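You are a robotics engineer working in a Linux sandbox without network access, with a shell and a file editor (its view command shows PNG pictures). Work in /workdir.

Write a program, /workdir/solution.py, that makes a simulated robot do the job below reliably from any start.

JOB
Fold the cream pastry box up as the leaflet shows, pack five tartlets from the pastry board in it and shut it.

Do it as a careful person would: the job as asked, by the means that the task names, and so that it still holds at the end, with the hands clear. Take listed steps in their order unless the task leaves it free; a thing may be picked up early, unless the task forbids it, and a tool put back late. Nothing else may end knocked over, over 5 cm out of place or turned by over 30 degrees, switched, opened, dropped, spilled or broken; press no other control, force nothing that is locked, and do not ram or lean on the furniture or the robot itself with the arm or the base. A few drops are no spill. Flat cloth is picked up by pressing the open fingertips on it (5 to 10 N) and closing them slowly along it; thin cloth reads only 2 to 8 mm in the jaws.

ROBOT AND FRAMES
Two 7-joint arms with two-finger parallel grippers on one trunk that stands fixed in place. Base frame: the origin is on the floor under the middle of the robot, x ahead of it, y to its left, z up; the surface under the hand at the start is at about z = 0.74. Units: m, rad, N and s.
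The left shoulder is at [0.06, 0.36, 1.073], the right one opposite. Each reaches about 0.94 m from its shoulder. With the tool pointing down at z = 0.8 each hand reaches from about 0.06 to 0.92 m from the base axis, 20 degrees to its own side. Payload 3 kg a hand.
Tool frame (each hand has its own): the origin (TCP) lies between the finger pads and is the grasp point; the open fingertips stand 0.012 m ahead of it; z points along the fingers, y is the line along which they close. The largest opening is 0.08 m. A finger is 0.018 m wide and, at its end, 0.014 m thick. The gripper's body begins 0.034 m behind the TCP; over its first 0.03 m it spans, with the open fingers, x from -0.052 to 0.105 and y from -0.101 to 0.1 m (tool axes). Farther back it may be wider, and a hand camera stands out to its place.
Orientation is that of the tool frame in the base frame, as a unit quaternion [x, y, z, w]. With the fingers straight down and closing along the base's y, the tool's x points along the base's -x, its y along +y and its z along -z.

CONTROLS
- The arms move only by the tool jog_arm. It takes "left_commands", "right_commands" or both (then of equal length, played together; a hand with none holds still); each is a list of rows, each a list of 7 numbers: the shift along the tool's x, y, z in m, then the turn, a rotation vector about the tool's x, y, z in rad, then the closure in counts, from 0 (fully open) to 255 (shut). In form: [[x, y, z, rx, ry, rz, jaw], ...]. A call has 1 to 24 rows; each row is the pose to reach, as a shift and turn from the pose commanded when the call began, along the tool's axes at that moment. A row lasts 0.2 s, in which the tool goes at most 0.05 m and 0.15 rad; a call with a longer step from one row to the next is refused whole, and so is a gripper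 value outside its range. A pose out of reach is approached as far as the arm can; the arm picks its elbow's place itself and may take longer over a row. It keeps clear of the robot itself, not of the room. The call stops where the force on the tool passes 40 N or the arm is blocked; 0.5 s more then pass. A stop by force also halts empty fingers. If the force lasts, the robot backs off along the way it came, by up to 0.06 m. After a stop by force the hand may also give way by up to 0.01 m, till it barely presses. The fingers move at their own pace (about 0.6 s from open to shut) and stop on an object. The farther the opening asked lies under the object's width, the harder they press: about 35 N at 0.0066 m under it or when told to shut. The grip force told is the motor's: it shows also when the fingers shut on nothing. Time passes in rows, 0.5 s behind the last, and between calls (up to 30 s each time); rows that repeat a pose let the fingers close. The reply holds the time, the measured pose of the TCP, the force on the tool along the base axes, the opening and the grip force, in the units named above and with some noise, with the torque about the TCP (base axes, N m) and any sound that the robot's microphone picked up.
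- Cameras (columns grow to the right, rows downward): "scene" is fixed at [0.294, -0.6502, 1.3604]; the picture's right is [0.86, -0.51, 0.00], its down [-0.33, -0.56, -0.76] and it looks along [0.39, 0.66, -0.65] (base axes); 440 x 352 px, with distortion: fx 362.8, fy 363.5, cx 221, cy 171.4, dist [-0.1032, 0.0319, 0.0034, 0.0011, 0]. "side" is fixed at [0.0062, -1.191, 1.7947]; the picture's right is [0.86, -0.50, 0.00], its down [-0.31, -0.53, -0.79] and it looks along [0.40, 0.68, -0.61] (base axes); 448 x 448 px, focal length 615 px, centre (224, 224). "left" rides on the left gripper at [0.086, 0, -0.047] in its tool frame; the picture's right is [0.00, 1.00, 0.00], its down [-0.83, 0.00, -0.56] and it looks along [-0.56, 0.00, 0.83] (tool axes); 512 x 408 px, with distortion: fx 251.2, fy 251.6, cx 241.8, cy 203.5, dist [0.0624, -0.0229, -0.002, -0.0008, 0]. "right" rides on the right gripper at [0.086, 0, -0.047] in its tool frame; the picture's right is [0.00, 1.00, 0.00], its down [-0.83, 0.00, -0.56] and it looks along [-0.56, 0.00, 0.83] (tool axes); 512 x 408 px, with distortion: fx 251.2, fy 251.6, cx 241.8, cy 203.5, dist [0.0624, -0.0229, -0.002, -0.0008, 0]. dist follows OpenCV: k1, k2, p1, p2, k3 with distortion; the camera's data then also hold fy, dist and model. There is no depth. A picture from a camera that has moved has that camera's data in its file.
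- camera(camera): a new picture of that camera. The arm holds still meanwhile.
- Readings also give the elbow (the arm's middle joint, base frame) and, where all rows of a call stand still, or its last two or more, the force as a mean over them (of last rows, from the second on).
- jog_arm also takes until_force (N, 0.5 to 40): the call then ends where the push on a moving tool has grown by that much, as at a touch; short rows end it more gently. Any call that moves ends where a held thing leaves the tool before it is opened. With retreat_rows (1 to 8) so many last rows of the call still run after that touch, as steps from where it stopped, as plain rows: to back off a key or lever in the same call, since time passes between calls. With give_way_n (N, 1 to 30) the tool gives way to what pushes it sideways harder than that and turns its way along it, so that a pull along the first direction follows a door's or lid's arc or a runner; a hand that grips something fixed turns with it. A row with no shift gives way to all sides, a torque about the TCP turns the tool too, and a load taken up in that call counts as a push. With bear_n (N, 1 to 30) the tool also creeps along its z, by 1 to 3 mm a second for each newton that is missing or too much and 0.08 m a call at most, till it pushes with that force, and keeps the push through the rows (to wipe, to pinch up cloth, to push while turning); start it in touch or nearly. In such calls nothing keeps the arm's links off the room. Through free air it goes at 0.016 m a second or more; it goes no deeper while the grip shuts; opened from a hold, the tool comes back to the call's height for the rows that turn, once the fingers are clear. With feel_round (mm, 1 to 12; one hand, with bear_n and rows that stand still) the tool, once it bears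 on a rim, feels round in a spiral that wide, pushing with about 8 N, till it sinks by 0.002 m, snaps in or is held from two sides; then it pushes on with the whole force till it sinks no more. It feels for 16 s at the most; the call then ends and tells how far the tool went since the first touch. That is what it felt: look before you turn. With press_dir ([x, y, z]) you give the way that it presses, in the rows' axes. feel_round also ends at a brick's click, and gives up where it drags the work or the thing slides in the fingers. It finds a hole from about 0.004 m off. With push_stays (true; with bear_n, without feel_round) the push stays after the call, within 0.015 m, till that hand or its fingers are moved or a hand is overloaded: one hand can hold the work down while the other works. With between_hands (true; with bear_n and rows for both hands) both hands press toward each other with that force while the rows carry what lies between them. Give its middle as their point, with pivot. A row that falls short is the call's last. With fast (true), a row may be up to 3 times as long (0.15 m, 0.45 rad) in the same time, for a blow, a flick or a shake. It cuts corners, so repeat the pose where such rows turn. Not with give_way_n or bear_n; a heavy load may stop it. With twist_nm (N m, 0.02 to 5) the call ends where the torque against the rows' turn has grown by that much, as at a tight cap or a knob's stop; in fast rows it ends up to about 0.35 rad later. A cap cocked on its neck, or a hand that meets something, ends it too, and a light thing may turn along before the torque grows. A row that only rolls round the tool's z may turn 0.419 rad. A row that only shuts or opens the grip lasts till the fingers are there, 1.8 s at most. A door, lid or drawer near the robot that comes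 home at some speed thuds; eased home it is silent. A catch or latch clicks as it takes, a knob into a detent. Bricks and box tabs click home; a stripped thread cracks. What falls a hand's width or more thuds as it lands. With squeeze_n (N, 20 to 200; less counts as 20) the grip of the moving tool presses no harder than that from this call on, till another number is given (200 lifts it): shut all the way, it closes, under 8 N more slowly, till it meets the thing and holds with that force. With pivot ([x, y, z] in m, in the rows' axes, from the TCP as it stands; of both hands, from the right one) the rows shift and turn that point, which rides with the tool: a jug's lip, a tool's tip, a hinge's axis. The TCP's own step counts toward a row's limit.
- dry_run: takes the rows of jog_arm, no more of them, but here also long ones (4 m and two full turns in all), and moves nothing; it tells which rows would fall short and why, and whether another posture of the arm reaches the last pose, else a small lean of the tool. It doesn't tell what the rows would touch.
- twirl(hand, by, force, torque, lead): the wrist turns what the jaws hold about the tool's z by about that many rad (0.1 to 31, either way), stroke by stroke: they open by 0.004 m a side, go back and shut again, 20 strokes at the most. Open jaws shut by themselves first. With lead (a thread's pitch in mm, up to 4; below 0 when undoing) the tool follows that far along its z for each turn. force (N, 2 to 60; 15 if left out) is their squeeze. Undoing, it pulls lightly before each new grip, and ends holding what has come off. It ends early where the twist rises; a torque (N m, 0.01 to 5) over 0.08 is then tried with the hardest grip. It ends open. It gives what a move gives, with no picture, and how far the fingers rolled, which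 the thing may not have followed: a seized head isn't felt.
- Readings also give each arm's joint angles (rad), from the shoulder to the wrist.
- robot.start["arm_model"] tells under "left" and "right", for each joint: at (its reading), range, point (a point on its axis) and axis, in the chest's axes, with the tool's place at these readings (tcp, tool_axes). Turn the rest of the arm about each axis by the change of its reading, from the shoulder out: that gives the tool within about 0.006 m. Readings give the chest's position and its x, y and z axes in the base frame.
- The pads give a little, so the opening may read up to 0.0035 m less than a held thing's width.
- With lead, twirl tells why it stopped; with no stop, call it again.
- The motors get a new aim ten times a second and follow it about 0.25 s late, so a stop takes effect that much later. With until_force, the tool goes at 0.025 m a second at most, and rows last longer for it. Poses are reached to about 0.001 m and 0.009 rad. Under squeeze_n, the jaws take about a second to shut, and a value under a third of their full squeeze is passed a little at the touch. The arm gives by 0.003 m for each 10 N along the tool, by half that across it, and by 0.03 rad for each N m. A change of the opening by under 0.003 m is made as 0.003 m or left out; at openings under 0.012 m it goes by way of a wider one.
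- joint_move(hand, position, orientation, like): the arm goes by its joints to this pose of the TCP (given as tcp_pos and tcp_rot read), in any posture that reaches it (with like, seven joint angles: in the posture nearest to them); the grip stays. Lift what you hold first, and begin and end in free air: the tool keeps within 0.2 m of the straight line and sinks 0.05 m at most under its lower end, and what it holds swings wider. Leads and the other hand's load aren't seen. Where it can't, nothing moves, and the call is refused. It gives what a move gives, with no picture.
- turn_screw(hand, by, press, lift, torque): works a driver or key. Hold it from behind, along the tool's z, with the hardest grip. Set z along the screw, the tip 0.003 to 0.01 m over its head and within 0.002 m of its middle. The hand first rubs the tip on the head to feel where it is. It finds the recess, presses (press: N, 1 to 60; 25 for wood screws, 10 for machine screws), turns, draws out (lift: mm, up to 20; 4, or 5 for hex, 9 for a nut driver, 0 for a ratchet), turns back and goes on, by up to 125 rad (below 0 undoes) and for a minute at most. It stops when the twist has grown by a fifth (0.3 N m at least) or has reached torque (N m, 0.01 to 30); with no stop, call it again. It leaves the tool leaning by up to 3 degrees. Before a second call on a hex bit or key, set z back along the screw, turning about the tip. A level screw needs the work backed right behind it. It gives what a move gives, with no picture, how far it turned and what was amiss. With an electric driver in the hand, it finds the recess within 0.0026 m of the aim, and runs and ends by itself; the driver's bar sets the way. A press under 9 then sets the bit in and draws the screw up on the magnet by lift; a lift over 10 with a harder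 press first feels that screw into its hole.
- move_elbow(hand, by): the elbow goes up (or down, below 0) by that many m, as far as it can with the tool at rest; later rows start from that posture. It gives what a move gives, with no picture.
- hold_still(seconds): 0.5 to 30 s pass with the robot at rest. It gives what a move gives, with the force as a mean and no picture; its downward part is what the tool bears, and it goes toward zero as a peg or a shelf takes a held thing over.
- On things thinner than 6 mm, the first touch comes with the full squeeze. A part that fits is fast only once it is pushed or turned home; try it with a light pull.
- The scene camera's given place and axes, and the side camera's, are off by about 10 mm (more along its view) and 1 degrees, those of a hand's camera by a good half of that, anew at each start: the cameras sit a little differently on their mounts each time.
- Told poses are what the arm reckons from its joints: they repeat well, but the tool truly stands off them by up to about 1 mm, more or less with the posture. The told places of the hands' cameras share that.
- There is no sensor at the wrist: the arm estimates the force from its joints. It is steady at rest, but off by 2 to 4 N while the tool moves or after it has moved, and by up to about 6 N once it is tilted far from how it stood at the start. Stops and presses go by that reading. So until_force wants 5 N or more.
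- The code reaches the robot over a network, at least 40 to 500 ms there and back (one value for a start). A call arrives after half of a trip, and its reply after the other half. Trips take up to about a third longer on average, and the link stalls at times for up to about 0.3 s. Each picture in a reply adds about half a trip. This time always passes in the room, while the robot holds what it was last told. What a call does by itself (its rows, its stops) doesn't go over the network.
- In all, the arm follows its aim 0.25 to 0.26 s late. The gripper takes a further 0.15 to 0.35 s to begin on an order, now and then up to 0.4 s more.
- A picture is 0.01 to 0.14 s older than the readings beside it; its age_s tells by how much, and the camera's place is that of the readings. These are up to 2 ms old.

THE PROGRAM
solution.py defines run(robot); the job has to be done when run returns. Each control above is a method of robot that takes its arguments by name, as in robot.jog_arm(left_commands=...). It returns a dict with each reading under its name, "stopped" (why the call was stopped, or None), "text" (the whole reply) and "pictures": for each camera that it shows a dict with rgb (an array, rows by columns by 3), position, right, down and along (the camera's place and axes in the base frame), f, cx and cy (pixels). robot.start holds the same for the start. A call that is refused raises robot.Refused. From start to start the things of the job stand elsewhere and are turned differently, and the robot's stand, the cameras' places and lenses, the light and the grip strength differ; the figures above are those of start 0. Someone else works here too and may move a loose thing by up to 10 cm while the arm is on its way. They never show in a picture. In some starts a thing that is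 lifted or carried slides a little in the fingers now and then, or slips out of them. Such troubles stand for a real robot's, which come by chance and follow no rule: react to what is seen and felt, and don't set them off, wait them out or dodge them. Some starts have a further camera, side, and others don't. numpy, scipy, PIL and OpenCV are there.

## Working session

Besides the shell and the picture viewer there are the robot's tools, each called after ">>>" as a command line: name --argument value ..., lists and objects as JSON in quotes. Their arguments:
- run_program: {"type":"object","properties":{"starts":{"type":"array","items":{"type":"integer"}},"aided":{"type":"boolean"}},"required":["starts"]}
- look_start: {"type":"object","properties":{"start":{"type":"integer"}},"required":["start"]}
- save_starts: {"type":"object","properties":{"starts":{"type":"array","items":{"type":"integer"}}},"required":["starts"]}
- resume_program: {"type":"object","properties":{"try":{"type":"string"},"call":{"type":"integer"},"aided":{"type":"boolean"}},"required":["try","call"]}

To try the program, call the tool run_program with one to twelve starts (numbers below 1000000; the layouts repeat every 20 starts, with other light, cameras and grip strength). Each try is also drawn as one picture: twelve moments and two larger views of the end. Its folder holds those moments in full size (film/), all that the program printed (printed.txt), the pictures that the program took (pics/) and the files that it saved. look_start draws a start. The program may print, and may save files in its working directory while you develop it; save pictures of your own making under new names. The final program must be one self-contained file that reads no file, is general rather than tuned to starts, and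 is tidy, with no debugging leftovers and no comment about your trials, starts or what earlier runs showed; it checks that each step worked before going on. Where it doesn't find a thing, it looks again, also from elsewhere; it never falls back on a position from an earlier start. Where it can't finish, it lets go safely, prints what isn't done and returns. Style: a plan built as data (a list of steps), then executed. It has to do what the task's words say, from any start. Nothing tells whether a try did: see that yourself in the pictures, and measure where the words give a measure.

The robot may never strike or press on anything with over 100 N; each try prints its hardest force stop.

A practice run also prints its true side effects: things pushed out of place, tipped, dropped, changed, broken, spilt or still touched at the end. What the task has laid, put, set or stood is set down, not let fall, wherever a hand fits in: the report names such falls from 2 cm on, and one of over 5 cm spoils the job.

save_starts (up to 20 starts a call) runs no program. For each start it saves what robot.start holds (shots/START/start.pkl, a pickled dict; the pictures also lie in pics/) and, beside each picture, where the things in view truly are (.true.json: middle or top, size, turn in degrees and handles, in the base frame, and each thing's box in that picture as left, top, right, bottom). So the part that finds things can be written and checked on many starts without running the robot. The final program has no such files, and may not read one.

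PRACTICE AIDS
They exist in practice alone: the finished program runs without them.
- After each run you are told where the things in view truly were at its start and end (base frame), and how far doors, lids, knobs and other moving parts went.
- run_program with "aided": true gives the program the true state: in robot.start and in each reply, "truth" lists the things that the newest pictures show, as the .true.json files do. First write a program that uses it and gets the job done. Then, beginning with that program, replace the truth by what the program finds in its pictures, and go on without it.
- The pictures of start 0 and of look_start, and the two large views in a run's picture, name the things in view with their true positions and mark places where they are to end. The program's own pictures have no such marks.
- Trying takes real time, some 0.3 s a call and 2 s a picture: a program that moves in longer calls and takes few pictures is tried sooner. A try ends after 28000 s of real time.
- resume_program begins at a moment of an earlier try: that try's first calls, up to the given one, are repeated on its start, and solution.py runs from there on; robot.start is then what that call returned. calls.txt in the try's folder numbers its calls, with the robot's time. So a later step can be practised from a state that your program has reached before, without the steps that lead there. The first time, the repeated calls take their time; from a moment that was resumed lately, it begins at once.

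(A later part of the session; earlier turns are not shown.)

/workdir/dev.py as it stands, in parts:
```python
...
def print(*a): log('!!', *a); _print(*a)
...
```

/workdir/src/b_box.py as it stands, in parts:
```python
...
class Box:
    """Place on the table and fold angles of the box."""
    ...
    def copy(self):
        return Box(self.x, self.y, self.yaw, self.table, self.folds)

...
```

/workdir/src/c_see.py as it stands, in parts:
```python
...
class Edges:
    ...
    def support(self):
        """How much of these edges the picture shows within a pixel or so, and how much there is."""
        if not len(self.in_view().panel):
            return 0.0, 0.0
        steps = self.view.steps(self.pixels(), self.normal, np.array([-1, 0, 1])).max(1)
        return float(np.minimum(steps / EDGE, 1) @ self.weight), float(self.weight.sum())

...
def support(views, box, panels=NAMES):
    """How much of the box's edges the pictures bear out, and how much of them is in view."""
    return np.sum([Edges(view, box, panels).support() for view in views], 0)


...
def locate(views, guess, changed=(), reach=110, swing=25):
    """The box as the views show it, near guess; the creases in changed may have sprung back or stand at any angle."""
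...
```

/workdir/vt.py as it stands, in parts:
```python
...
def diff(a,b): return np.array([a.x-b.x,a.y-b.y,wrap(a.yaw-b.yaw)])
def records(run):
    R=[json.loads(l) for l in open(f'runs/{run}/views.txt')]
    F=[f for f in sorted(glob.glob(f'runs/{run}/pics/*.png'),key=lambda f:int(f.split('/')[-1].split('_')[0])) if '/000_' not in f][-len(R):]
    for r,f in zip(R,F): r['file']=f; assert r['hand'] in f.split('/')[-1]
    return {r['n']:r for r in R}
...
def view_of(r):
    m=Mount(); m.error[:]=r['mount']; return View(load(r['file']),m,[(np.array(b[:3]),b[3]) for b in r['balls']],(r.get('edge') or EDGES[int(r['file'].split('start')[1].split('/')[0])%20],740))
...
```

```bash
cd /workdir && cat dev.py mk2.py ed.py; ls runs | tail -10
```

```text
# ===== development harness (not part of the final program) =====
import sys, pickle, json, base64, time as _time, traceback
np.set_printoptions(suppress=True, precision=1, linewidth=200)
FLAT = {'': (0, 0), 'right side': (96.5, 0), 'left side': (-96.5, 0), 'back wall': (0, 74), 'front wall': (0, -74), 'lid': (0, 122), 'wall top': (0, -122), 'inner wall': (0, -129), 'lid flap': (0, 260)}
def log(*a):
    with open('log.txt', 'a') as f: f.write(' '.join(map(str, a)) + '\n')
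def myname(n): return n.replace('cream pastry box', '').strip().replace('right', 'near').replace('left', 'far').replace('lid wing', 'wing').replace('lid flap', 'flap')
def short(n): return ''.join(w[0] for w in n.split()).upper() if ' ' in n else n
def truebox(truth, last=None):
    parts = {t['name'].replace('cream pastry box', '').strip(): t for t in truth if t['name'].startswith('cream')}
    P = []; Q = []
    for n, q in FLAT.items():
        p = parts[n].get('pivot', parts[n].get('centre')) if n in parts else (0, 0, 1)
        if p[2] < 0.7435: P.append(p[:2]); Q.append(q)
    if '' in parts and not P: P = [parts['']['centre'][:2]]; Q = [(0, 0)]
    if not P or ('' not in parts and len(P) < 3): b = last.copy() if last else Box(0, 0, 0, 740.)
    else:
        P = np.array(P) * 1000; Q = np.array(Q, float); yaw = parts['']['yaw'] if '' in parts else None
        if len(P) > 3 or yaw is None:
            p = P - P.mean(0); q = Q - Q.mean(0); y = np.degrees(np.arctan2((q[:, 0] * p[:, 1] - q[:, 1] * p[:, 0]).sum(), (p * q).sum()))
            yaw = y if yaw is None else yaw + np.clip(wrap(y - yaw), -.5, .5)
        o = P.mean(0) - turn(Z, yaw)[:2, :2] @ Q.mean(0); b = Box(*o, yaw % 360, 740., last.folds if last else None)
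    for n, t in parts.items():
        if myname(n) in b.folds: b.folds[myname(n)] = t['now']
    b.tilt = parts['']['tilt'] if '' in parts else 0
    return b
class Proxy:
    def __init__(s, robot):
        s.r = robot; s.n = 0; s.Refused = robot.Refused; s.start = robot.start; s.true = None; s.shown = {}; s.job = None; s.t = 0; s.tarts = []; s.npic = 0
        s.note(robot.start)
    def note(s, r):
        s.t = r.get('time_s', s.t)
        if r.get('truth'):
            s.true = truebox(r['truth'], s.true); s.truth = r['truth']
            s.tarts = [np.array(t['centre']) * 1000 for t in r['truth'] if t['name'] == 'tartlet']
    def state(s):
        if not s.true: return ''
        b = s.true; out = ''
        pose = f'({b.x:.0f} {b.y:.0f} {b.yaw:.0f}{" t%d" % b.tilt if b.tilt else ""})'
        if s.shown.get('pose') != pose: out += pose; s.shown['pose'] = pose
        for n, v in b.folds.items():
            if abs(v - s.shown.get(n, 0)) > 1.5: out += f' {short(n)}={v:.0f}'; s.shown[n] = v
        return out
    def __getattr__(s, name):
        def call(**kw):
            f = sys._getframe(1)
            while f and not (isinstance(f.f_locals.get('self'), Job) and f.f_code.co_name not in ('move', 'picture', 'lift', 'look', 'inspect', 'confirm')): f = f.f_back
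            tag = f'{f.f_code.co_name}:{f.f_lineno - f.f_code.co_firstlineno}' if f else ''
            r = getattr(s.r, name)(**kw); s.n += 1; s.note(r); msg = ''
            if name == 'camera': return r
            if name == 'jog_arm':
                for h in HANDS:
                    if kw.get(h + '_commands'):
                        at, ax, _ = s.job.arms.aim[h]; row = kw[h + '_commands'][-1]; B = s.job.box.axes
                        e = (1000 * np.array(r[h + '_tcp_pos']) - at - ax @ row[:3] * 1000) @ B; F = np.array(r[h + '_ft_force']) @ B
                        msg += f' {h[0]}' + (f' e{e}' if norm(e) > 1.5 else '') + (f' F{np.rint(F).astype(int)}' if norm(F) > 4.5 else '') + (f' g{r[h + "_finger_gap"] * 1000:.1f}/{r[h + "_gripper_force"]}' if r[h + '_gripper_force'] > 0.5 else '')
            extra = [l for l in r['text'].split('\n') if l and not l.startswith(('time_s', 'left_', 'right_', 'chest', 'left joints', 'right joints')) and l != '{}']
            log(f'#{s.n} {s.t:.0f}s {tag}{" still" if name == "hold_still" else ""}{msg} |{s.state()}', *[e[:170] for e in extra])
            with open('joints.txt', 'a') as g: g.write(json.dumps([s.n, tag, r['left_joint angles'], r['right_joint angles']]) + '\n')
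            return r
        return call
def report(job, views, guess, changed, kind):
    P = job.robot; T = P.true; b = job.box
    if not T: return
    d = np.array([b.x - T.x, b.y - T.y, 0]) @ T.axes
    sup = support(views, b) if views else (0, 1)
    log(f'  {kind} d=({d[0]:.1f} {d[1]:.1f} {wrap(b.yaw - T.yaw):.1f}) s={sup[0] / max(sup[1], 1):.2f}/{sup[0]:.0f}', *[f'{short(n)}={b.folds[n]:.0f}/{T.folds[n]:.0f}' for n in CREASES if n in changed or abs(b.folds[n] - T.folds[n]) > 4])
def flat(b): return dict(x=float(b.x), y=float(b.y), yaw=float(b.yaw), table=float(b.table), folds={k: float(v) for k, v in b.folds.items()})
_look, _picture, _carry_out, _tartlets = Job.look, Job.picture, Job.carry_out, Job.tartlets
def dev_picture(self, hand):
    v = _picture(self, hand); P = self.robot; v.n = P.n
    with open('views.txt', 'a') as f: f.write(json.dumps(dict(n=P.n, hand=hand, edge=self.edge, balls=[[*map(float, p), r] for p, r in self.arms.balls(hand)], mount=self.mounts[hand].error.tolist(), true=P.true and flat(P.true), tarts=[t.tolist() for t in P.tarts])) + '\n')
    return v
def dev_look(self, hands, changed=()):
    guess = self.box.copy(); views = []
    try: views = _look(self, hands, changed)
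    except Failed:
        if not CHEAT: raise
        log('  LOOK FAILED'); views = [self.picture(h) for h in hands]
    finally:
        with open('looks.txt', 'a') as f: f.write(json.dumps(dict(step=self.step_name, views=[v.n for v in views], guess=flat(guess), changed=list(changed), true=self.robot.true and flat(self.robot.true))) + '\n')
    report(self, views, guess, changed, 'look')
    if CHEAT and self.mounts['left'].error.any():
        T = self.robot.true
        if CHEAT > 1 or norm((self.box.origin - T.origin)[:2]) > 3 or abs(wrap(self.box.yaw - T.yaw)) > 1.5: self.box = Box(T.x, T.y, T.yaw, self.box.table, self.box.folds)
        self.box.folds = dict(T.folds)
    return views
def dev_tartlets(self, view):
    a, b = _tartlets(self, view); T = self.robot.tarts
    if T:
        err = lambda p: min((p - t + 9 * Z for t in T), key=norm)
        log('  tartlets in', [np.rint(p[:2]).astype(int).tolist() for p in a], 'out', len(b), 'of', len(T), 'err', *[np.rint(err(p)).astype(int) for p in [self.box.world(q + 3 * Z) for q in a] + b])
    return a, b
def dev_carry_out(self, step):
    P = self.robot; self.step_name = step.name; i = PLAN.index(step)
    keep = dict(aim={h: [p.at.tolist(), p.axes.tolist(), p.gap] for h, p in self.arms.aim.items()}, box=flat(self.box), mounts={h: m.error.tolist() for h, m in self.mounts.items()}, edge=self.edge,
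                board=None if self.board is None else self.board.tolist(), packed=[p.tolist() for p in self.packed], home=self.home and flat(self.home), clicks=self.arms.clicks, n=P.n, index=i)
    with open('state.txt', 'a') as f: f.write(json.dumps(keep) + '\n')
    log(f'== {i} {step.name} (after call {P.n})')
    ok = _carry_out(self, step)
    if i < 4: report(self, None, None, (), 'now'); log(f'  table {self.box.table:.1f} edge {self.edge} board {self.board[:, 1].min() if self.board is not None else 0:.0f}', *[m.error for m in self.mounts.values()])
    log(f'-- {i} {"ok" if ok else "FAILED"} attempts={self.attempt + 1}', ' '.join(f'{short(n)}={P.true.folds[n]:.0f}' for n in step.rests) if P.true else '')
    return ok
Job.look, Job.picture, Job.carry_out, Job.tartlets = dev_look, dev_picture, dev_carry_out, dev_tartlets
_print = print
def print(*a): log('!!', *a); _print(*a)
def run(robot):
    P = Proxy(robot); first = 0
    if STATE: P.n = STATE['n']; P.start = P.hold_still(seconds=0.5)
    job = P.job = Job(P)
    if STATE:
        S = STATE; first = S['index']; job.arms.aim = {h: Pose(np.array(a), np.array(b), g) for h, (a, b, g) in S['aim'].items()}; job.box = Box(**S['box'])
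        for h in HANDS: job.mounts[h].error[:] = S['mounts'][h]
        job.home = S.get('home') and Box(**S['home']); job.edge = S['edge']; job.board = np.array(S['board']); job.packed = [np.array(p) for p in S['packed']]; job.arms.clicks = S['clicks']
    try:
        for step in PLAN[first:LAST + 1]:
            if not job.carry_out(step): print('Not done:', step.name); break
        job.stand_clear(); log('END', P.t, P.true and {short(n): round(v) for n, v in P.true.folds.items() if 'tab' not in n})
    except Exception:
        log(traceback.format_exc()); raise
"""mk2.py final | mk2.py dev CHEAT LAST [try step]: assemble solution.py"""
import sys,glob,json
src=''.join(open(f).read() for f in sorted(glob.glob('src/*.py')))
if sys.argv[1]=='dev':
    st=None
    if len(sys.argv)>4:
        st=[j for j in map(json.loads,open(f'runs/{sys.argv[4]}/state.txt')) if j['index']==int(sys.argv[5])][0]; print('resume at call',st['n'])
    src+=f'\nCHEAT,LAST,STATE={sys.argv[2]},{sys.argv[3]},{st!r}\n'+open('dev.py').read()
open('solution.py','w').write(src)
def sub(fn,*pairs):
    s=open(fn).read()
    for a,b in pairs:
        assert s.count(a)==1,(s.count(a),a)
        s=s.replace(a,b)
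    open(fn,'w').write(s)
def between(fn,a,b,new):
    s=open(fn).read(); assert s.count(a)==1,(s.count(a),a); i=s.index(a); j=s.index(b,i+1); open(fn,'w').write(s[:i]+new+s[j:])
J='src/f_job.py'
054_start39
055_start26
055_start29
055_start31
055_start36
056_start26
057_start41
057_start44
057_start48
057_start52
```

```bash
cd /workdir && ls runs/057_start52 runs/057_start52/film; grep -n -E "^(==|--|!!)|look|tartlets|table|now" runs/057_start52/log.txt | cut -c1-200 | head -150
```

```text
runs/057_start52:
calls.txt
film
film.png
joints.txt
log.txt
looks.txt
pics
printed.txt
solution.py
state.txt
views.txt

runs/057_start52/film:
00_0s.png
01_36s.png
02_59s.png
03_97s.png
04_137s.png
05_175s.png
06_254s.png
07_318s.png
08_443s.png
09_619s.png
10_688s.png
11_782s.png
1:== 0 find the blank and the pastry board (after call 0)
5:  now d=(1.3 3.0 -0.3) s=0.00/0
6:  table 740.0 edge 508.0 board -31 [0. 0. 0. 0. 0. 0.] [0. 0. 0. 0. 0. 0.]
7:-- 0 ok attempts=1 
8:== 1 feel the height of the table (after call 5)
10:  look d=(2.5 8.8 -0.4) s=0.54/180
11:#8 16s feel_table:3 r |
12:#9 19s feel_table:4 r e[-0.3 -1.1 23.5] | stopped in row 10 (right hand): the force on the tool changed by as much as was asked; the commanded pose now lies on the row's line, as far along as the t
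13:#10 20s feel_table:6 r e[0.4 0.5 2. ] F[ 0 -1  6] |
14:#11 23s feel_table:8 r |
15:  look d=(-5.7 6.7 -0.6) s=0.59/199
16:  now d=(-5.7 6.7 -0.6) s=0.00/0
17:  table 740.5 edge 508.0 board -31 [0. 0. 0. 0. 0. 0.] [0. 0. 0. 0. 0. 0.]
18:-- 1 ok attempts=1 
19:== 2 lay the blank square (after call 12)
21:  look d=(1.8 8.8 -0.6) s=0.58/194
28:  look d=(4.1 8.1 -0.3) s=0.59/198
34:  look d=(1.8 8.5 -0.7) s=0.59/198
40:  look d=(3.7 8.5 -0.3) s=0.57/191
46:  look d=(2.7 8.8 -0.5) s=0.59/198
52:  look d=(1.9 8.2 -0.8) s=0.63/213
58:  look d=(3.5 6.2 -0.3) s=0.59/201
64:  look d=(2.1 9.3 -0.6) s=0.62/210
65:  now d=(2.1 9.3 -0.6) s=0.00/0
66:  table 740.5 edge 508.0 board -31 [0. 0. 0. 0. 0. 0.] [0. 0. 0. 0. 0. 0.]
67:-- 2 ok attempts=1 
68:== 3 calibrate the hand cameras (after call 57)
70:  look d=(2.8 5.5 -0.4) s=0.63/212
81:  now d=(0.0 -0.2 0.3) s=0.00/0
82:  table 740.5 edge 508.0 board -29 [ 0.7 -5.8  0.3  0.2 -0.1 -0.3] [  1.3   0.5 -10.7  -0.2   0.1  -0.8]
83:-- 3 ok attempts=1 
84:== 4 set the blank in its place (after call 75)
86:  look d=(-0.2 -0.1 0.2) s=0.97/327
87:-- 4 ok attempts=1 
88:== 5 raise the near side (after call 77)
92:  look d=(0.0 -0.8 0.3) s=0.97/204
100:  look d=(0.2 -0.6 0.3) s=0.96/651 NS=36/39
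101:-- 5 ok attempts=1 NS=39
102:== 6 raise the far side (after call 90)
106:  look d=(0.2 -1.0 0.1) s=0.97/180
119:  look d=(0.3 -0.5 0.3) s=0.94/617 FS=40/40
120:-- 6 ok attempts=1 FS=40
121:== 7 fold the far side up (after call 108)
124:  look d=(0.2 -0.5 0.2) s=0.96/249
132:  look d=(0.1 -0.5 0.3) s=0.91/617 FS=79/79
133:-- 7 ok attempts=1 FS=79
134:== 8 fold the near side up (after call 120)
137:  look d=(0.2 -0.3 0.3) s=0.93/248
145:  look d=(-0.0 -0.5 0.3) s=0.92/647 NS=79/79
146:-- 8 ok attempts=1 NS=79
147:== 9 fold the near back ear in (after call 132)
150:  look d=(-0.0 -0.0 0.2) s=0.92/250
161:  look d=(-0.0 -0.4 0.2) s=0.92/651 NBE=92/91
162:-- 9 ok attempts=1 NBE=91
163:== 10 fold the far back ear in (after call 147)
166:  look d=(-0.3 -0.0 0.3) s=0.92/261
177:  look d=(-0.1 0.1 0.3) s=0.91/670 FBE=92/91
178:-- 10 ok attempts=1 FBE=91
179:== 11 fold the near front ear in (after call 162)
182:  look d=(-0.3 -0.2 0.2) s=0.95/311
193:  look d=(-0.1 -0.2 0.2) s=0.89/656 NFE=92/91
194:-- 11 ok attempts=1 NFE=91
195:== 12 fold the far front ear in (after call 177)
198:  look d=(-0.1 -0.2 0.4) s=0.93/304
209:  look d=(0.1 -0.2 0.2) s=0.90/660 FFE=90/89
210:-- 12 ok attempts=1 FFE=89
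211:== 13 raise the front wall and roll the inner wall over (after call 192)
221:  look d=(-0.3 -0.1 0.3) s=0.88/290 FW=44/43
248:  look d=(0.4 -0.4 0.4) s=0.86/598 NS=86/89 FS=89/90 FW=92/90 WT=96/78 IW=94/100
249:-- 13 ok attempts=1 NS=89 FS=90 FW=90 WT=78 IW=100
250:== 14 press the tabs into their slots (after call 230)
255:  look d=(0.6 -0.2 0.4) s=0.85/601 NS=86/89 FS=88/89 NFE=85/90 FW=90/89 WT=91/84 IW=100/95
256:-- 14 ok attempts=1 NS=89 FS=89 FW=89 WT=84 IW=95
257:== 15 move the tray within reach (after call 236)
264:  look d=(-0.1 -0.3 0.2) s=0.86/597 FFE=96/90 FW=91/89 WT=90/84 IW=100/95
265:-- 15 ok attempts=1 FW=89
266:== 16 crease the back wall and the lid (after call 244)
281:  look d=(0.9 -0.1 -0.0) s=0.87/619 FFE=96/90 WT=91/84 IW=100/95 BW=4/5 lid=6/5
282:-- 16 ok attempts=1 BW=5 lid=5
283:== 17 fold the far wing in (after call 260)
292:  look d=(0.8 -0.2 0.1) s=0.86/620 FFE=105/90 WT=91/84 IW=100/95 FW=91/91
293:-- 17 ok attempts=1 FW=91
294:== 18 fold the near wing in (after call 270)
303:  look d=(0.2 -0.3 -0.1) s=0.83/617 FFE=105/90 WT=91/84 IW=100/95 NW=90/91
304:-- 18 ok attempts=1 NW=91
305:== 19 fold the flap in (after call 280)
314:  look d=(0.5 0.2 0.2) s=0.84/643 FFE=105/90 WT=91/84 IW=100/95 flap=49/50
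315:-- 19 ok attempts=1 flap=50
316:== 20 move the tray wholly onto the table (after call 290)
323:  look d=(0.6 -0.3 0.6) s=0.80/563 NFE=94/90 FFE=105/90 FW=90/89 IW=100/95
324:-- 20 ok attempts=1 FW=89
325:== 21 pack tartlet 1 (after call 298)
327:!! pack tartlet 1: a pose is out of reach
335:!! pack tartlet 1: a pose is out of reach
343:!! pack tartlet 1: a pose is out of reach
351:!! pack tartlet 1: a pose is out of reach
359:!! pack tartlet 1: a pose is out of reach
367:!! pack tartlet 1: a pose is out of reach
374:-- 21 FAILED attempts=6 
375:!! Not done: pack tartlet 1
```

```bash
cd /workdir && cat mt.py; cat vt.py | head -70
```

```text
"""mt.py first last [snap|X=..,Y=..,E=..]: run steps of the plan on my own model (looks replaced by truth)"""
import sys,glob,os
src=''.join(open(f).read() for f in sorted(glob.glob('src/*.py')))
CHEAT,LAST,STATE=0,99,None
exec(src+open('dev.py').read())
def log(*a): _print(' '.join(map(str,a))[:260])
from sim import Sim
import kin
first,last=int(sys.argv[1]),int(sys.argv[2]); arg=sys.argv[3] if len(sys.argv)>3 else ''
o={k:float(v) for k,v in(a.split('=') for a in (sys.argv[4] if 'pkl' in arg and len(sys.argv)>4 else arg).split(',') if '=' in a)}
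E=o.get('E',415)
robot=Sim((o.get('X',530)/1000,o.get('Y',-203)/1000),o.get('A',180),edge=E/1000,snap=arg if 'pkl' in arg else None,keep=o.get('K',0.65))
P=Proxy(robot); job=P.job=Job(P); job.edge=E; job.box=P.true.copy(); by=o.get('B',0); job.board=np.array([[500,by,752],[800,by,752],[800,by+160,752],[500,by+160,752.]])
ERR=np.array([o.get('dx',0),o.get('dy',0),o.get('da',0)])
def look(self,hands,changed=()):
    T=P.true; d=T.axes@[*ERR[:2],0]; self.box=Box(T.x+d[0],T.y+d[1],T.yaw+ERR[2],740.+o.get('dz',0),T.folds); return [None]
Job.look=look; Job.picture=lambda s,h:None; Job.measure_room=lambda s:None; adjust_mounts=lambda v,b:True; report=lambda *a:None; job.arms.clicks=2
if 'pkl' in arg: job.arms.aim={h:Pose(robot.cmd[h][0]*1000,robot.cmd[h][1],max(0,2000*robot.jaw[h])) for h in HANDS}
else:
    for h in HANDS: job.arms.elbow_out(h,job.parked(h))
look(job,0)
if os.environ.get('X'): exec(open(os.environ['X']).read())
for i in range(first,last+1):
    if PLAN[i].action in(Job.pack,Job.feel_table): continue
    step=PLAN[i]._replace(tries=int(o.get('T',1))); PLAN[i]=step
    ok=job.carry_out(step); robot.save(f'tmp/{os.environ.get("N","m")}{i+1}.pkl')
robot.sheet('tmp/a.png',eye=(0.35,-0.35,0.25))
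"""offline helpers for the vision tests"""
import json,glob,time,sys

for f in ('a_base','b_box','c_see','d_table'): exec(open(f'src/{f}.py').read())
from tools import load
np.set_printoptions(suppress=True,precision=2,linewidth=170)
FLAT={'':(0,0),'right side':(96.5,0),'left side':(-96.5,0),'back wall':(0,74),'front wall':(0,-74),'lid':(0,122),'wall top':(0,-122),'inner wall':(0,-129),'lid flap':(0,260),
 'right lid wing':(92,191),'left lid wing':(-92,191)}
def myname(n): return n.replace('cream pastry box','').strip().replace('right','near').replace('left','far').replace('lid wing','wing').replace('lid flap','flap')
def truebox(truth):
    parts={t['name'].replace('cream pastry box','').strip():t for t in truth if t['name'].startswith('cream')}
    P=[];Q=[]
    for n,q in list(FLAT.items())[:9]:
        if n not in parts: continue
        p=parts[n].get('pivot',parts[n].get('centre'))
        if p[2]<0.7435: P.append(p[:2]);Q.append(q)
    P=np.array(P)*1000;Q=np.array(Q,float); yaw=parts['']['yaw'] if '' in parts else None
    if len(P)>3 or yaw is None:
        p=P-P.mean(0);q=Q-Q.mean(0); y=np.degrees(np.arctan2((q[:,0]*p[:,1]-q[:,1]*p[:,0]).sum(),(p*q).sum()))
        yaw=y if yaw is None else yaw+np.clip(wrap(y-yaw),-.5,.5)
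    o=P.mean(0)-turn(Z,yaw)[:2,:2]@Q.mean(0); b=Box(*o,yaw%360,740.)
    for n,t in parts.items():
        if myname(n) in b.folds: b.folds[myname(n)]=t['now']
    return b
CAM=np.array([86,0,-47.]); CAMR=np.array([[0,1,0],[-0.828,0,-0.561],[-0.561,0,0.828]]).T
def own(pic,gap=80):
    C=np.column_stack([pic['right'],pic['down'],pic['along']]); R=C@CAMR.T
    return hand_balls(1000*np.array(pic['position'])-R@CAM,R,gap)
def draw(view,box,k=2,panels=NAMES):
    im=np.clip(view.rgb,0,255).astype(np.uint8); im[~view.clear]//=2
    im=cv2.resize(im,None,fx=k,fy=k,interpolation=cv2.INTER_CUBIC)
    e=Edges(view,box,panels).in_view()
    if len(e.panel):
        st=view.steps(e.pixels(),e.normal,np.array([-1,0,1])).max(1)/EDGE
        for p,s in zip(e.pixels(),st): cv2.circle(im,tuple(np.rint(((p+.5)*k-.5)*16).astype(int).tolist()),14,(0,255,0) if s>.7 else (255,255,0) if s>.35 else (255,0,0),-1,cv2.LINE_AA,4)
    return im
def sheet(ims,cols=2,fn='tmp/a.png'):
    while len(ims)%cols: ims=ims+[ims[0]*0]
    cv2.imwrite(fn,np.vstack([np.hstack(ims[i:i+cols]) for i in range(0,len(ims),cols)])[...,::-1])
def diff(a,b): return np.array([a.x-b.x,a.y-b.y,wrap(a.yaw-b.yaw)])
def records(run):
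    R=[json.loads(l) for l in open(f'runs/{run}/views.txt')]
    F=[f for f in sorted(glob.glob(f'runs/{run}/pics/*.png'),key=lambda f:int(f.split('/')[-1].split('_')[0])) if '/000_' not in f][-len(R):]
    for r,f in zip(R,F): r['file']=f; assert r['hand'] in f.split('/')[-1]
    return {r['n']:r for r in R}
EDGES={0:415,1:406,2:462,4:467,6:506,8:448,9:504,11:502,12:515,15:510,16:411,17:458,19:496}
def view_of(r):
    m=Mount(); m.error[:]=r['mount']; return View(load(r['file']),m,[(np.array(b[:3]),b[3]) for b in r['balls']],(r.get('edge') or EDGES[int(r['file'].split('start')[1].split('/')[0])%20],740))
def looks(run): return [json.loads(l) for l in open(f'runs/{run}/looks.txt')]
```

```bash
cd /workdir && python3 - <<'E'
import json
R=[json.loads(l) for l in open('runs/057_start52/views.txt')]
last=None
import numpy as np
seen={}
for r in R:
    t=np.array(r['tarts'])
    if len(t)==0: continue
    s=str(np.rint(t[np.argsort(t[:,0])][:,:2]).astype(int).tolist())
    if s!=last: print(r['n'],r['hand'],s, [round(r['true'][k]) for k in ('x','y','yaw')]); last=s
E
sed -n 19,66p runs/057_start52/log.txt | cut -c1-150
```

```text
2 left [[743, 52], [745, 136], [822, 8], [824, 92], [826, 176]] [698, -251, 187]
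21 right [[743, 57], [746, 141], [821, 12], [824, 96], [828, 179]] [612, -196, 178]
27 right [[743, 58], [747, 142], [821, 13], [825, 97], [829, 180]] [596, -187, 174]
33 right [[743, 60], [747, 144], [821, 14], [825, 98], [829, 182]] [618, -193, 177]
39 right [[744, 63], [749, 146], [822, 16], [826, 100], [831, 184]] [627, -193, 179]
45 right [[744, 63], [749, 147], [821, 17], [826, 101], [831, 185]] [595, -184, 177]
== 2 lay the blank square (after call 12)
#13 25s over_blank:1 r |
  look d=(1.8 8.8 -0.6) s=0.58/194
#15 29s hold:3 r |
#16 30s hold:4 r e[-0.1  1.3  4. ] F[ 4  0 11] |
#17 36s drag:3 r e[-1.   2.8  4. ] F[-2  4 10] |(620 -199 179)
#18 38s drag:3 r e[-1.5  2.9  3.8] F[-1  4  9] |(613 -196 178)
#19 39s drag:4 r e[0.4 1.7 0. ] |(612 -196 178)
#20 41s over_blank:1 r |
  look d=(4.1 8.1 -0.3) s=0.59/198
#22 45s hold:3 r |
#23 47s hold:4 r e[-0.2  1.3  3.8] F[ 4  1 10] |
#24 49s drag:3 r e[-1.4  2.7  3.9] F[-2  3 10] |(596 -188 174)
#25 50s drag:4 r e[-0.1  1.6 -0.2] |(596 -187 174)
#26 53s over_blank:1 r |
  look d=(1.8 8.5 -0.7) s=0.59/198
#28 56s swing:10 r |
#29 59s swing:11 r e[1.1 1.3 3.3] F[ 5  2 10] |(607 -189 174)
#30 61s swing:12 r e[1.  0.8 3.4] F[5 1 9] |(620 -192 177)
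#31 63s swing:13 r |(618 -193 177)
#32 66s over_blank:1 r |
  look d=(3.7 8.5 -0.3) s=0.57/191
#34 69s swing:10 r |
#35 72s swing:11 r e[0.7 2.  3.4] F[5 2 8] |(625 -192 179)
#36 74s swing:12 r |(628 -193 179)
#37 75s swing:13 r |(627 -193 179)
#38 78s over_blank:1 r |
  look d=(2.7 8.8 -0.5) s=0.59/198
#40 81s hold:3 r e[-0.   1.1 -1.1] |
#41 83s hold:4 r e[-0.2  1.   3.9] F[ 4  1 12] |
#42 86s drag:3 r e[-2.   2.5  3.9] F[-2  2  9] |(595 -185 177)
#43 88s drag:4 r e[ 0.3  1.7 -0.6] |(595 -184 177)
#44 90s over_blank:1 r |
  look d=(1.9 8.2 -0.8) s=0.63/213
#46 94s swing:10 r |
#47 97s swing:11 r e[0.4 0.7 3.3] F[5 1 9] |(603 -183 178)
#48 98s swing:12 r e[0.4 0.5 3.4] F[ 5 -1 11] |(609 -183 181)
#49 100s swing:13 r e[ 0.6  1.6 -0.4] |(607 -184 180)
#50 103s over_blank:1 r |
  look d=(3.5 6.2 -0.3) s=0.59/201
#52 106s hold:3 r |
#53 108s hold:4 r e[-0.5  1.4  3.8] F[ 2  2 12] |
#54 110s drag:3 r e[-2.5  1.1  4.2] F[-5  0 12] |(591 -184 180)
#55 111s drag:4 r e[ 0.2  1.3 -1.1] |(589 -184 181)
#56 114s over_blank:1 r |
  look d=(2.1 9.3 -0.6) s=0.62/210
  now d=(2.1 9.3 -0.6) s=0.00/0
  table 740.5 edge 508.0 board -31 [0. 0. 0. 0. 0. 0.] [0. 0. 0. 0. 0. 0.]
```

View /workdir/runs/057_start52/film.png

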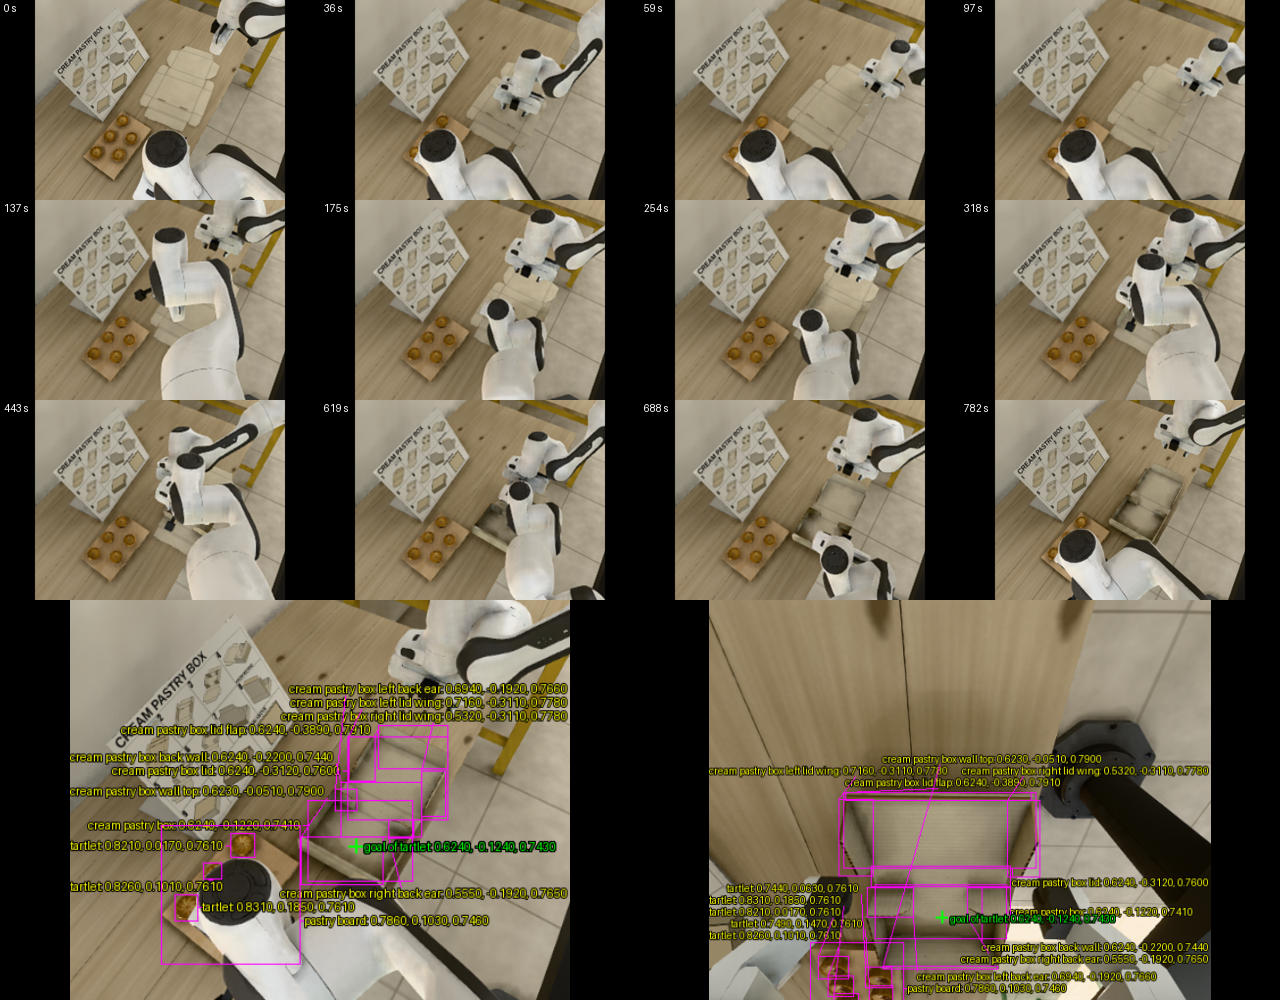

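```bash
cd /workdir && cat > v9.py <<'E'
from vt import *
for run in ('057_start41','057_start44','057_start48','057_start52'):
    R=records(run); ns=sorted(R)
    final={r['hand']:r['mount'] for r in R.values()}
    print(run,{h:np.round(m,1).tolist() for h,m in final.items()})
    rs=[R[n] for n in ns if R[n]['hand']=='right'][:2]
    for r in rs:
        T=Box(**r['true']); out=[]
        for dz in (-22,-15,0,15,22):
            v=view_of(r); v.mount.error[:]=final['right']; v.mount.error[2]+=dz
            g=T.copy(); g.x+=12; g.y-=8; g.yaw+=2
            b=locate([v],g); s=support([v],b); out.append(f'{dz}: {s[0]/s[1]:.2f} {np.rint(diff(b,T))}')
        print('  ',r['n'],*out)
    r=[R[n] for n in ns if R[n]['hand']=='left'][0]; v=view_of(r)
    b=locate([v],Box(700,330,180,740),reach=110,swing=180); s=support([v],b); print('   absent',s, s[0]/s[1])
E
python3 v9.py
```

```text
057_start41 {'left': [-3.5, 0.9, 7.8, 0.4, 0.0, 0.1], 'right': [-1.8, -2.1, 2.6, -0.2, 0.0, -0.9]}
   3 -22: 0.50 [-7.  6.  0.] -15: 0.58 [-4.  8.  0.] 0: 0.99 [1. 1. 0.] 15: 0.59 [ 5. -5.  0.] 22: 0.48 [ 9. -3.  0.]
   7 -22: 0.53 [-6.  8. -0.] -15: 0.55 [ 7.  4. -1.] 0: 1.00 [1. 1. 0.] 15: 0.57 [ 5. -6.  0.] 22: 0.47 [  8. -10.   1.]
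   absent [117.1  412.34] 0.28399040303352635
057_start44 {'left': [2.0, 2.6, 1.0, 0.3, 0.1, -0.1], 'right': [-3.4, 0.6, 3.6, -0.3, 0.3, -0.9]}
   3 -22: 0.51 [-1.  3.  1.] -15: 0.64 [1. 4. 1.] 0: 0.99 [0. 1. 0.] 15: 0.56 [-1. -4.  1.] 22: 0.45 [-1. -6.  1.]
   7 -22: 0.54 [ 9. -0.  1.] -15: 0.57 [ 7. -1.  0.] 0: 0.99 [0. 0. 0.] 15: 0.56 [ 1. -9.  0.] 22: 0.57 [ 2. -8.  1.]
   absent [143.03 385.16] 0.37135211686339387
057_start48 {'left': [0.0, 0.0, 0.0, 0.0, 0.0, 0.0], 'right': [0.0, 0.0, 0.0, 0.0, 0.0, 0.0]}
   3 -22: 0.51 [16. 11.  1.] -15: 0.53 [14.  9.  1.] 0: 0.94 [15.  3.  0.] 15: 0.66 [19.  6. -0.] 22: 0.55 [17. -5.  0.]
   7 -22: 0.46 [-32.   3.   1.] -15: 0.52 [-15.  13.  -0.] 0: 0.90 [-15.   6.  -0.] 15: 0.59 [-19.   2.  -0.] 22: 0.54 [-4.  9.  1.]
   absent [130.67 398.73] 0.32772564721014463
057_start52 {'left': [0.7, -5.8, 0.3, 0.2, -0.1, -0.3], 'right': [1.3, 0.5, -10.7, -0.2, 0.1, -0.8]}
   3 -22: 0.55 [-3.  1.  0.] -15: 0.75 [-2.  1.  0.] 0: 0.99 [0. 1. 0.] 15: 0.62 [ 3. -1.  0.] 22: 0.48 [-7. -4. -0.]
   7 -22: 0.52 [-10.   4.   0.] -15: 0.56 [-7.  5.  0.] 0: 1.00 [-0.  1.  0.] 15: 0.53 [-5. -7.  0.] 22: 0.55 [ 6. -3.  1.]
   absent [119.62 344.02] 0.3477193975686626
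```

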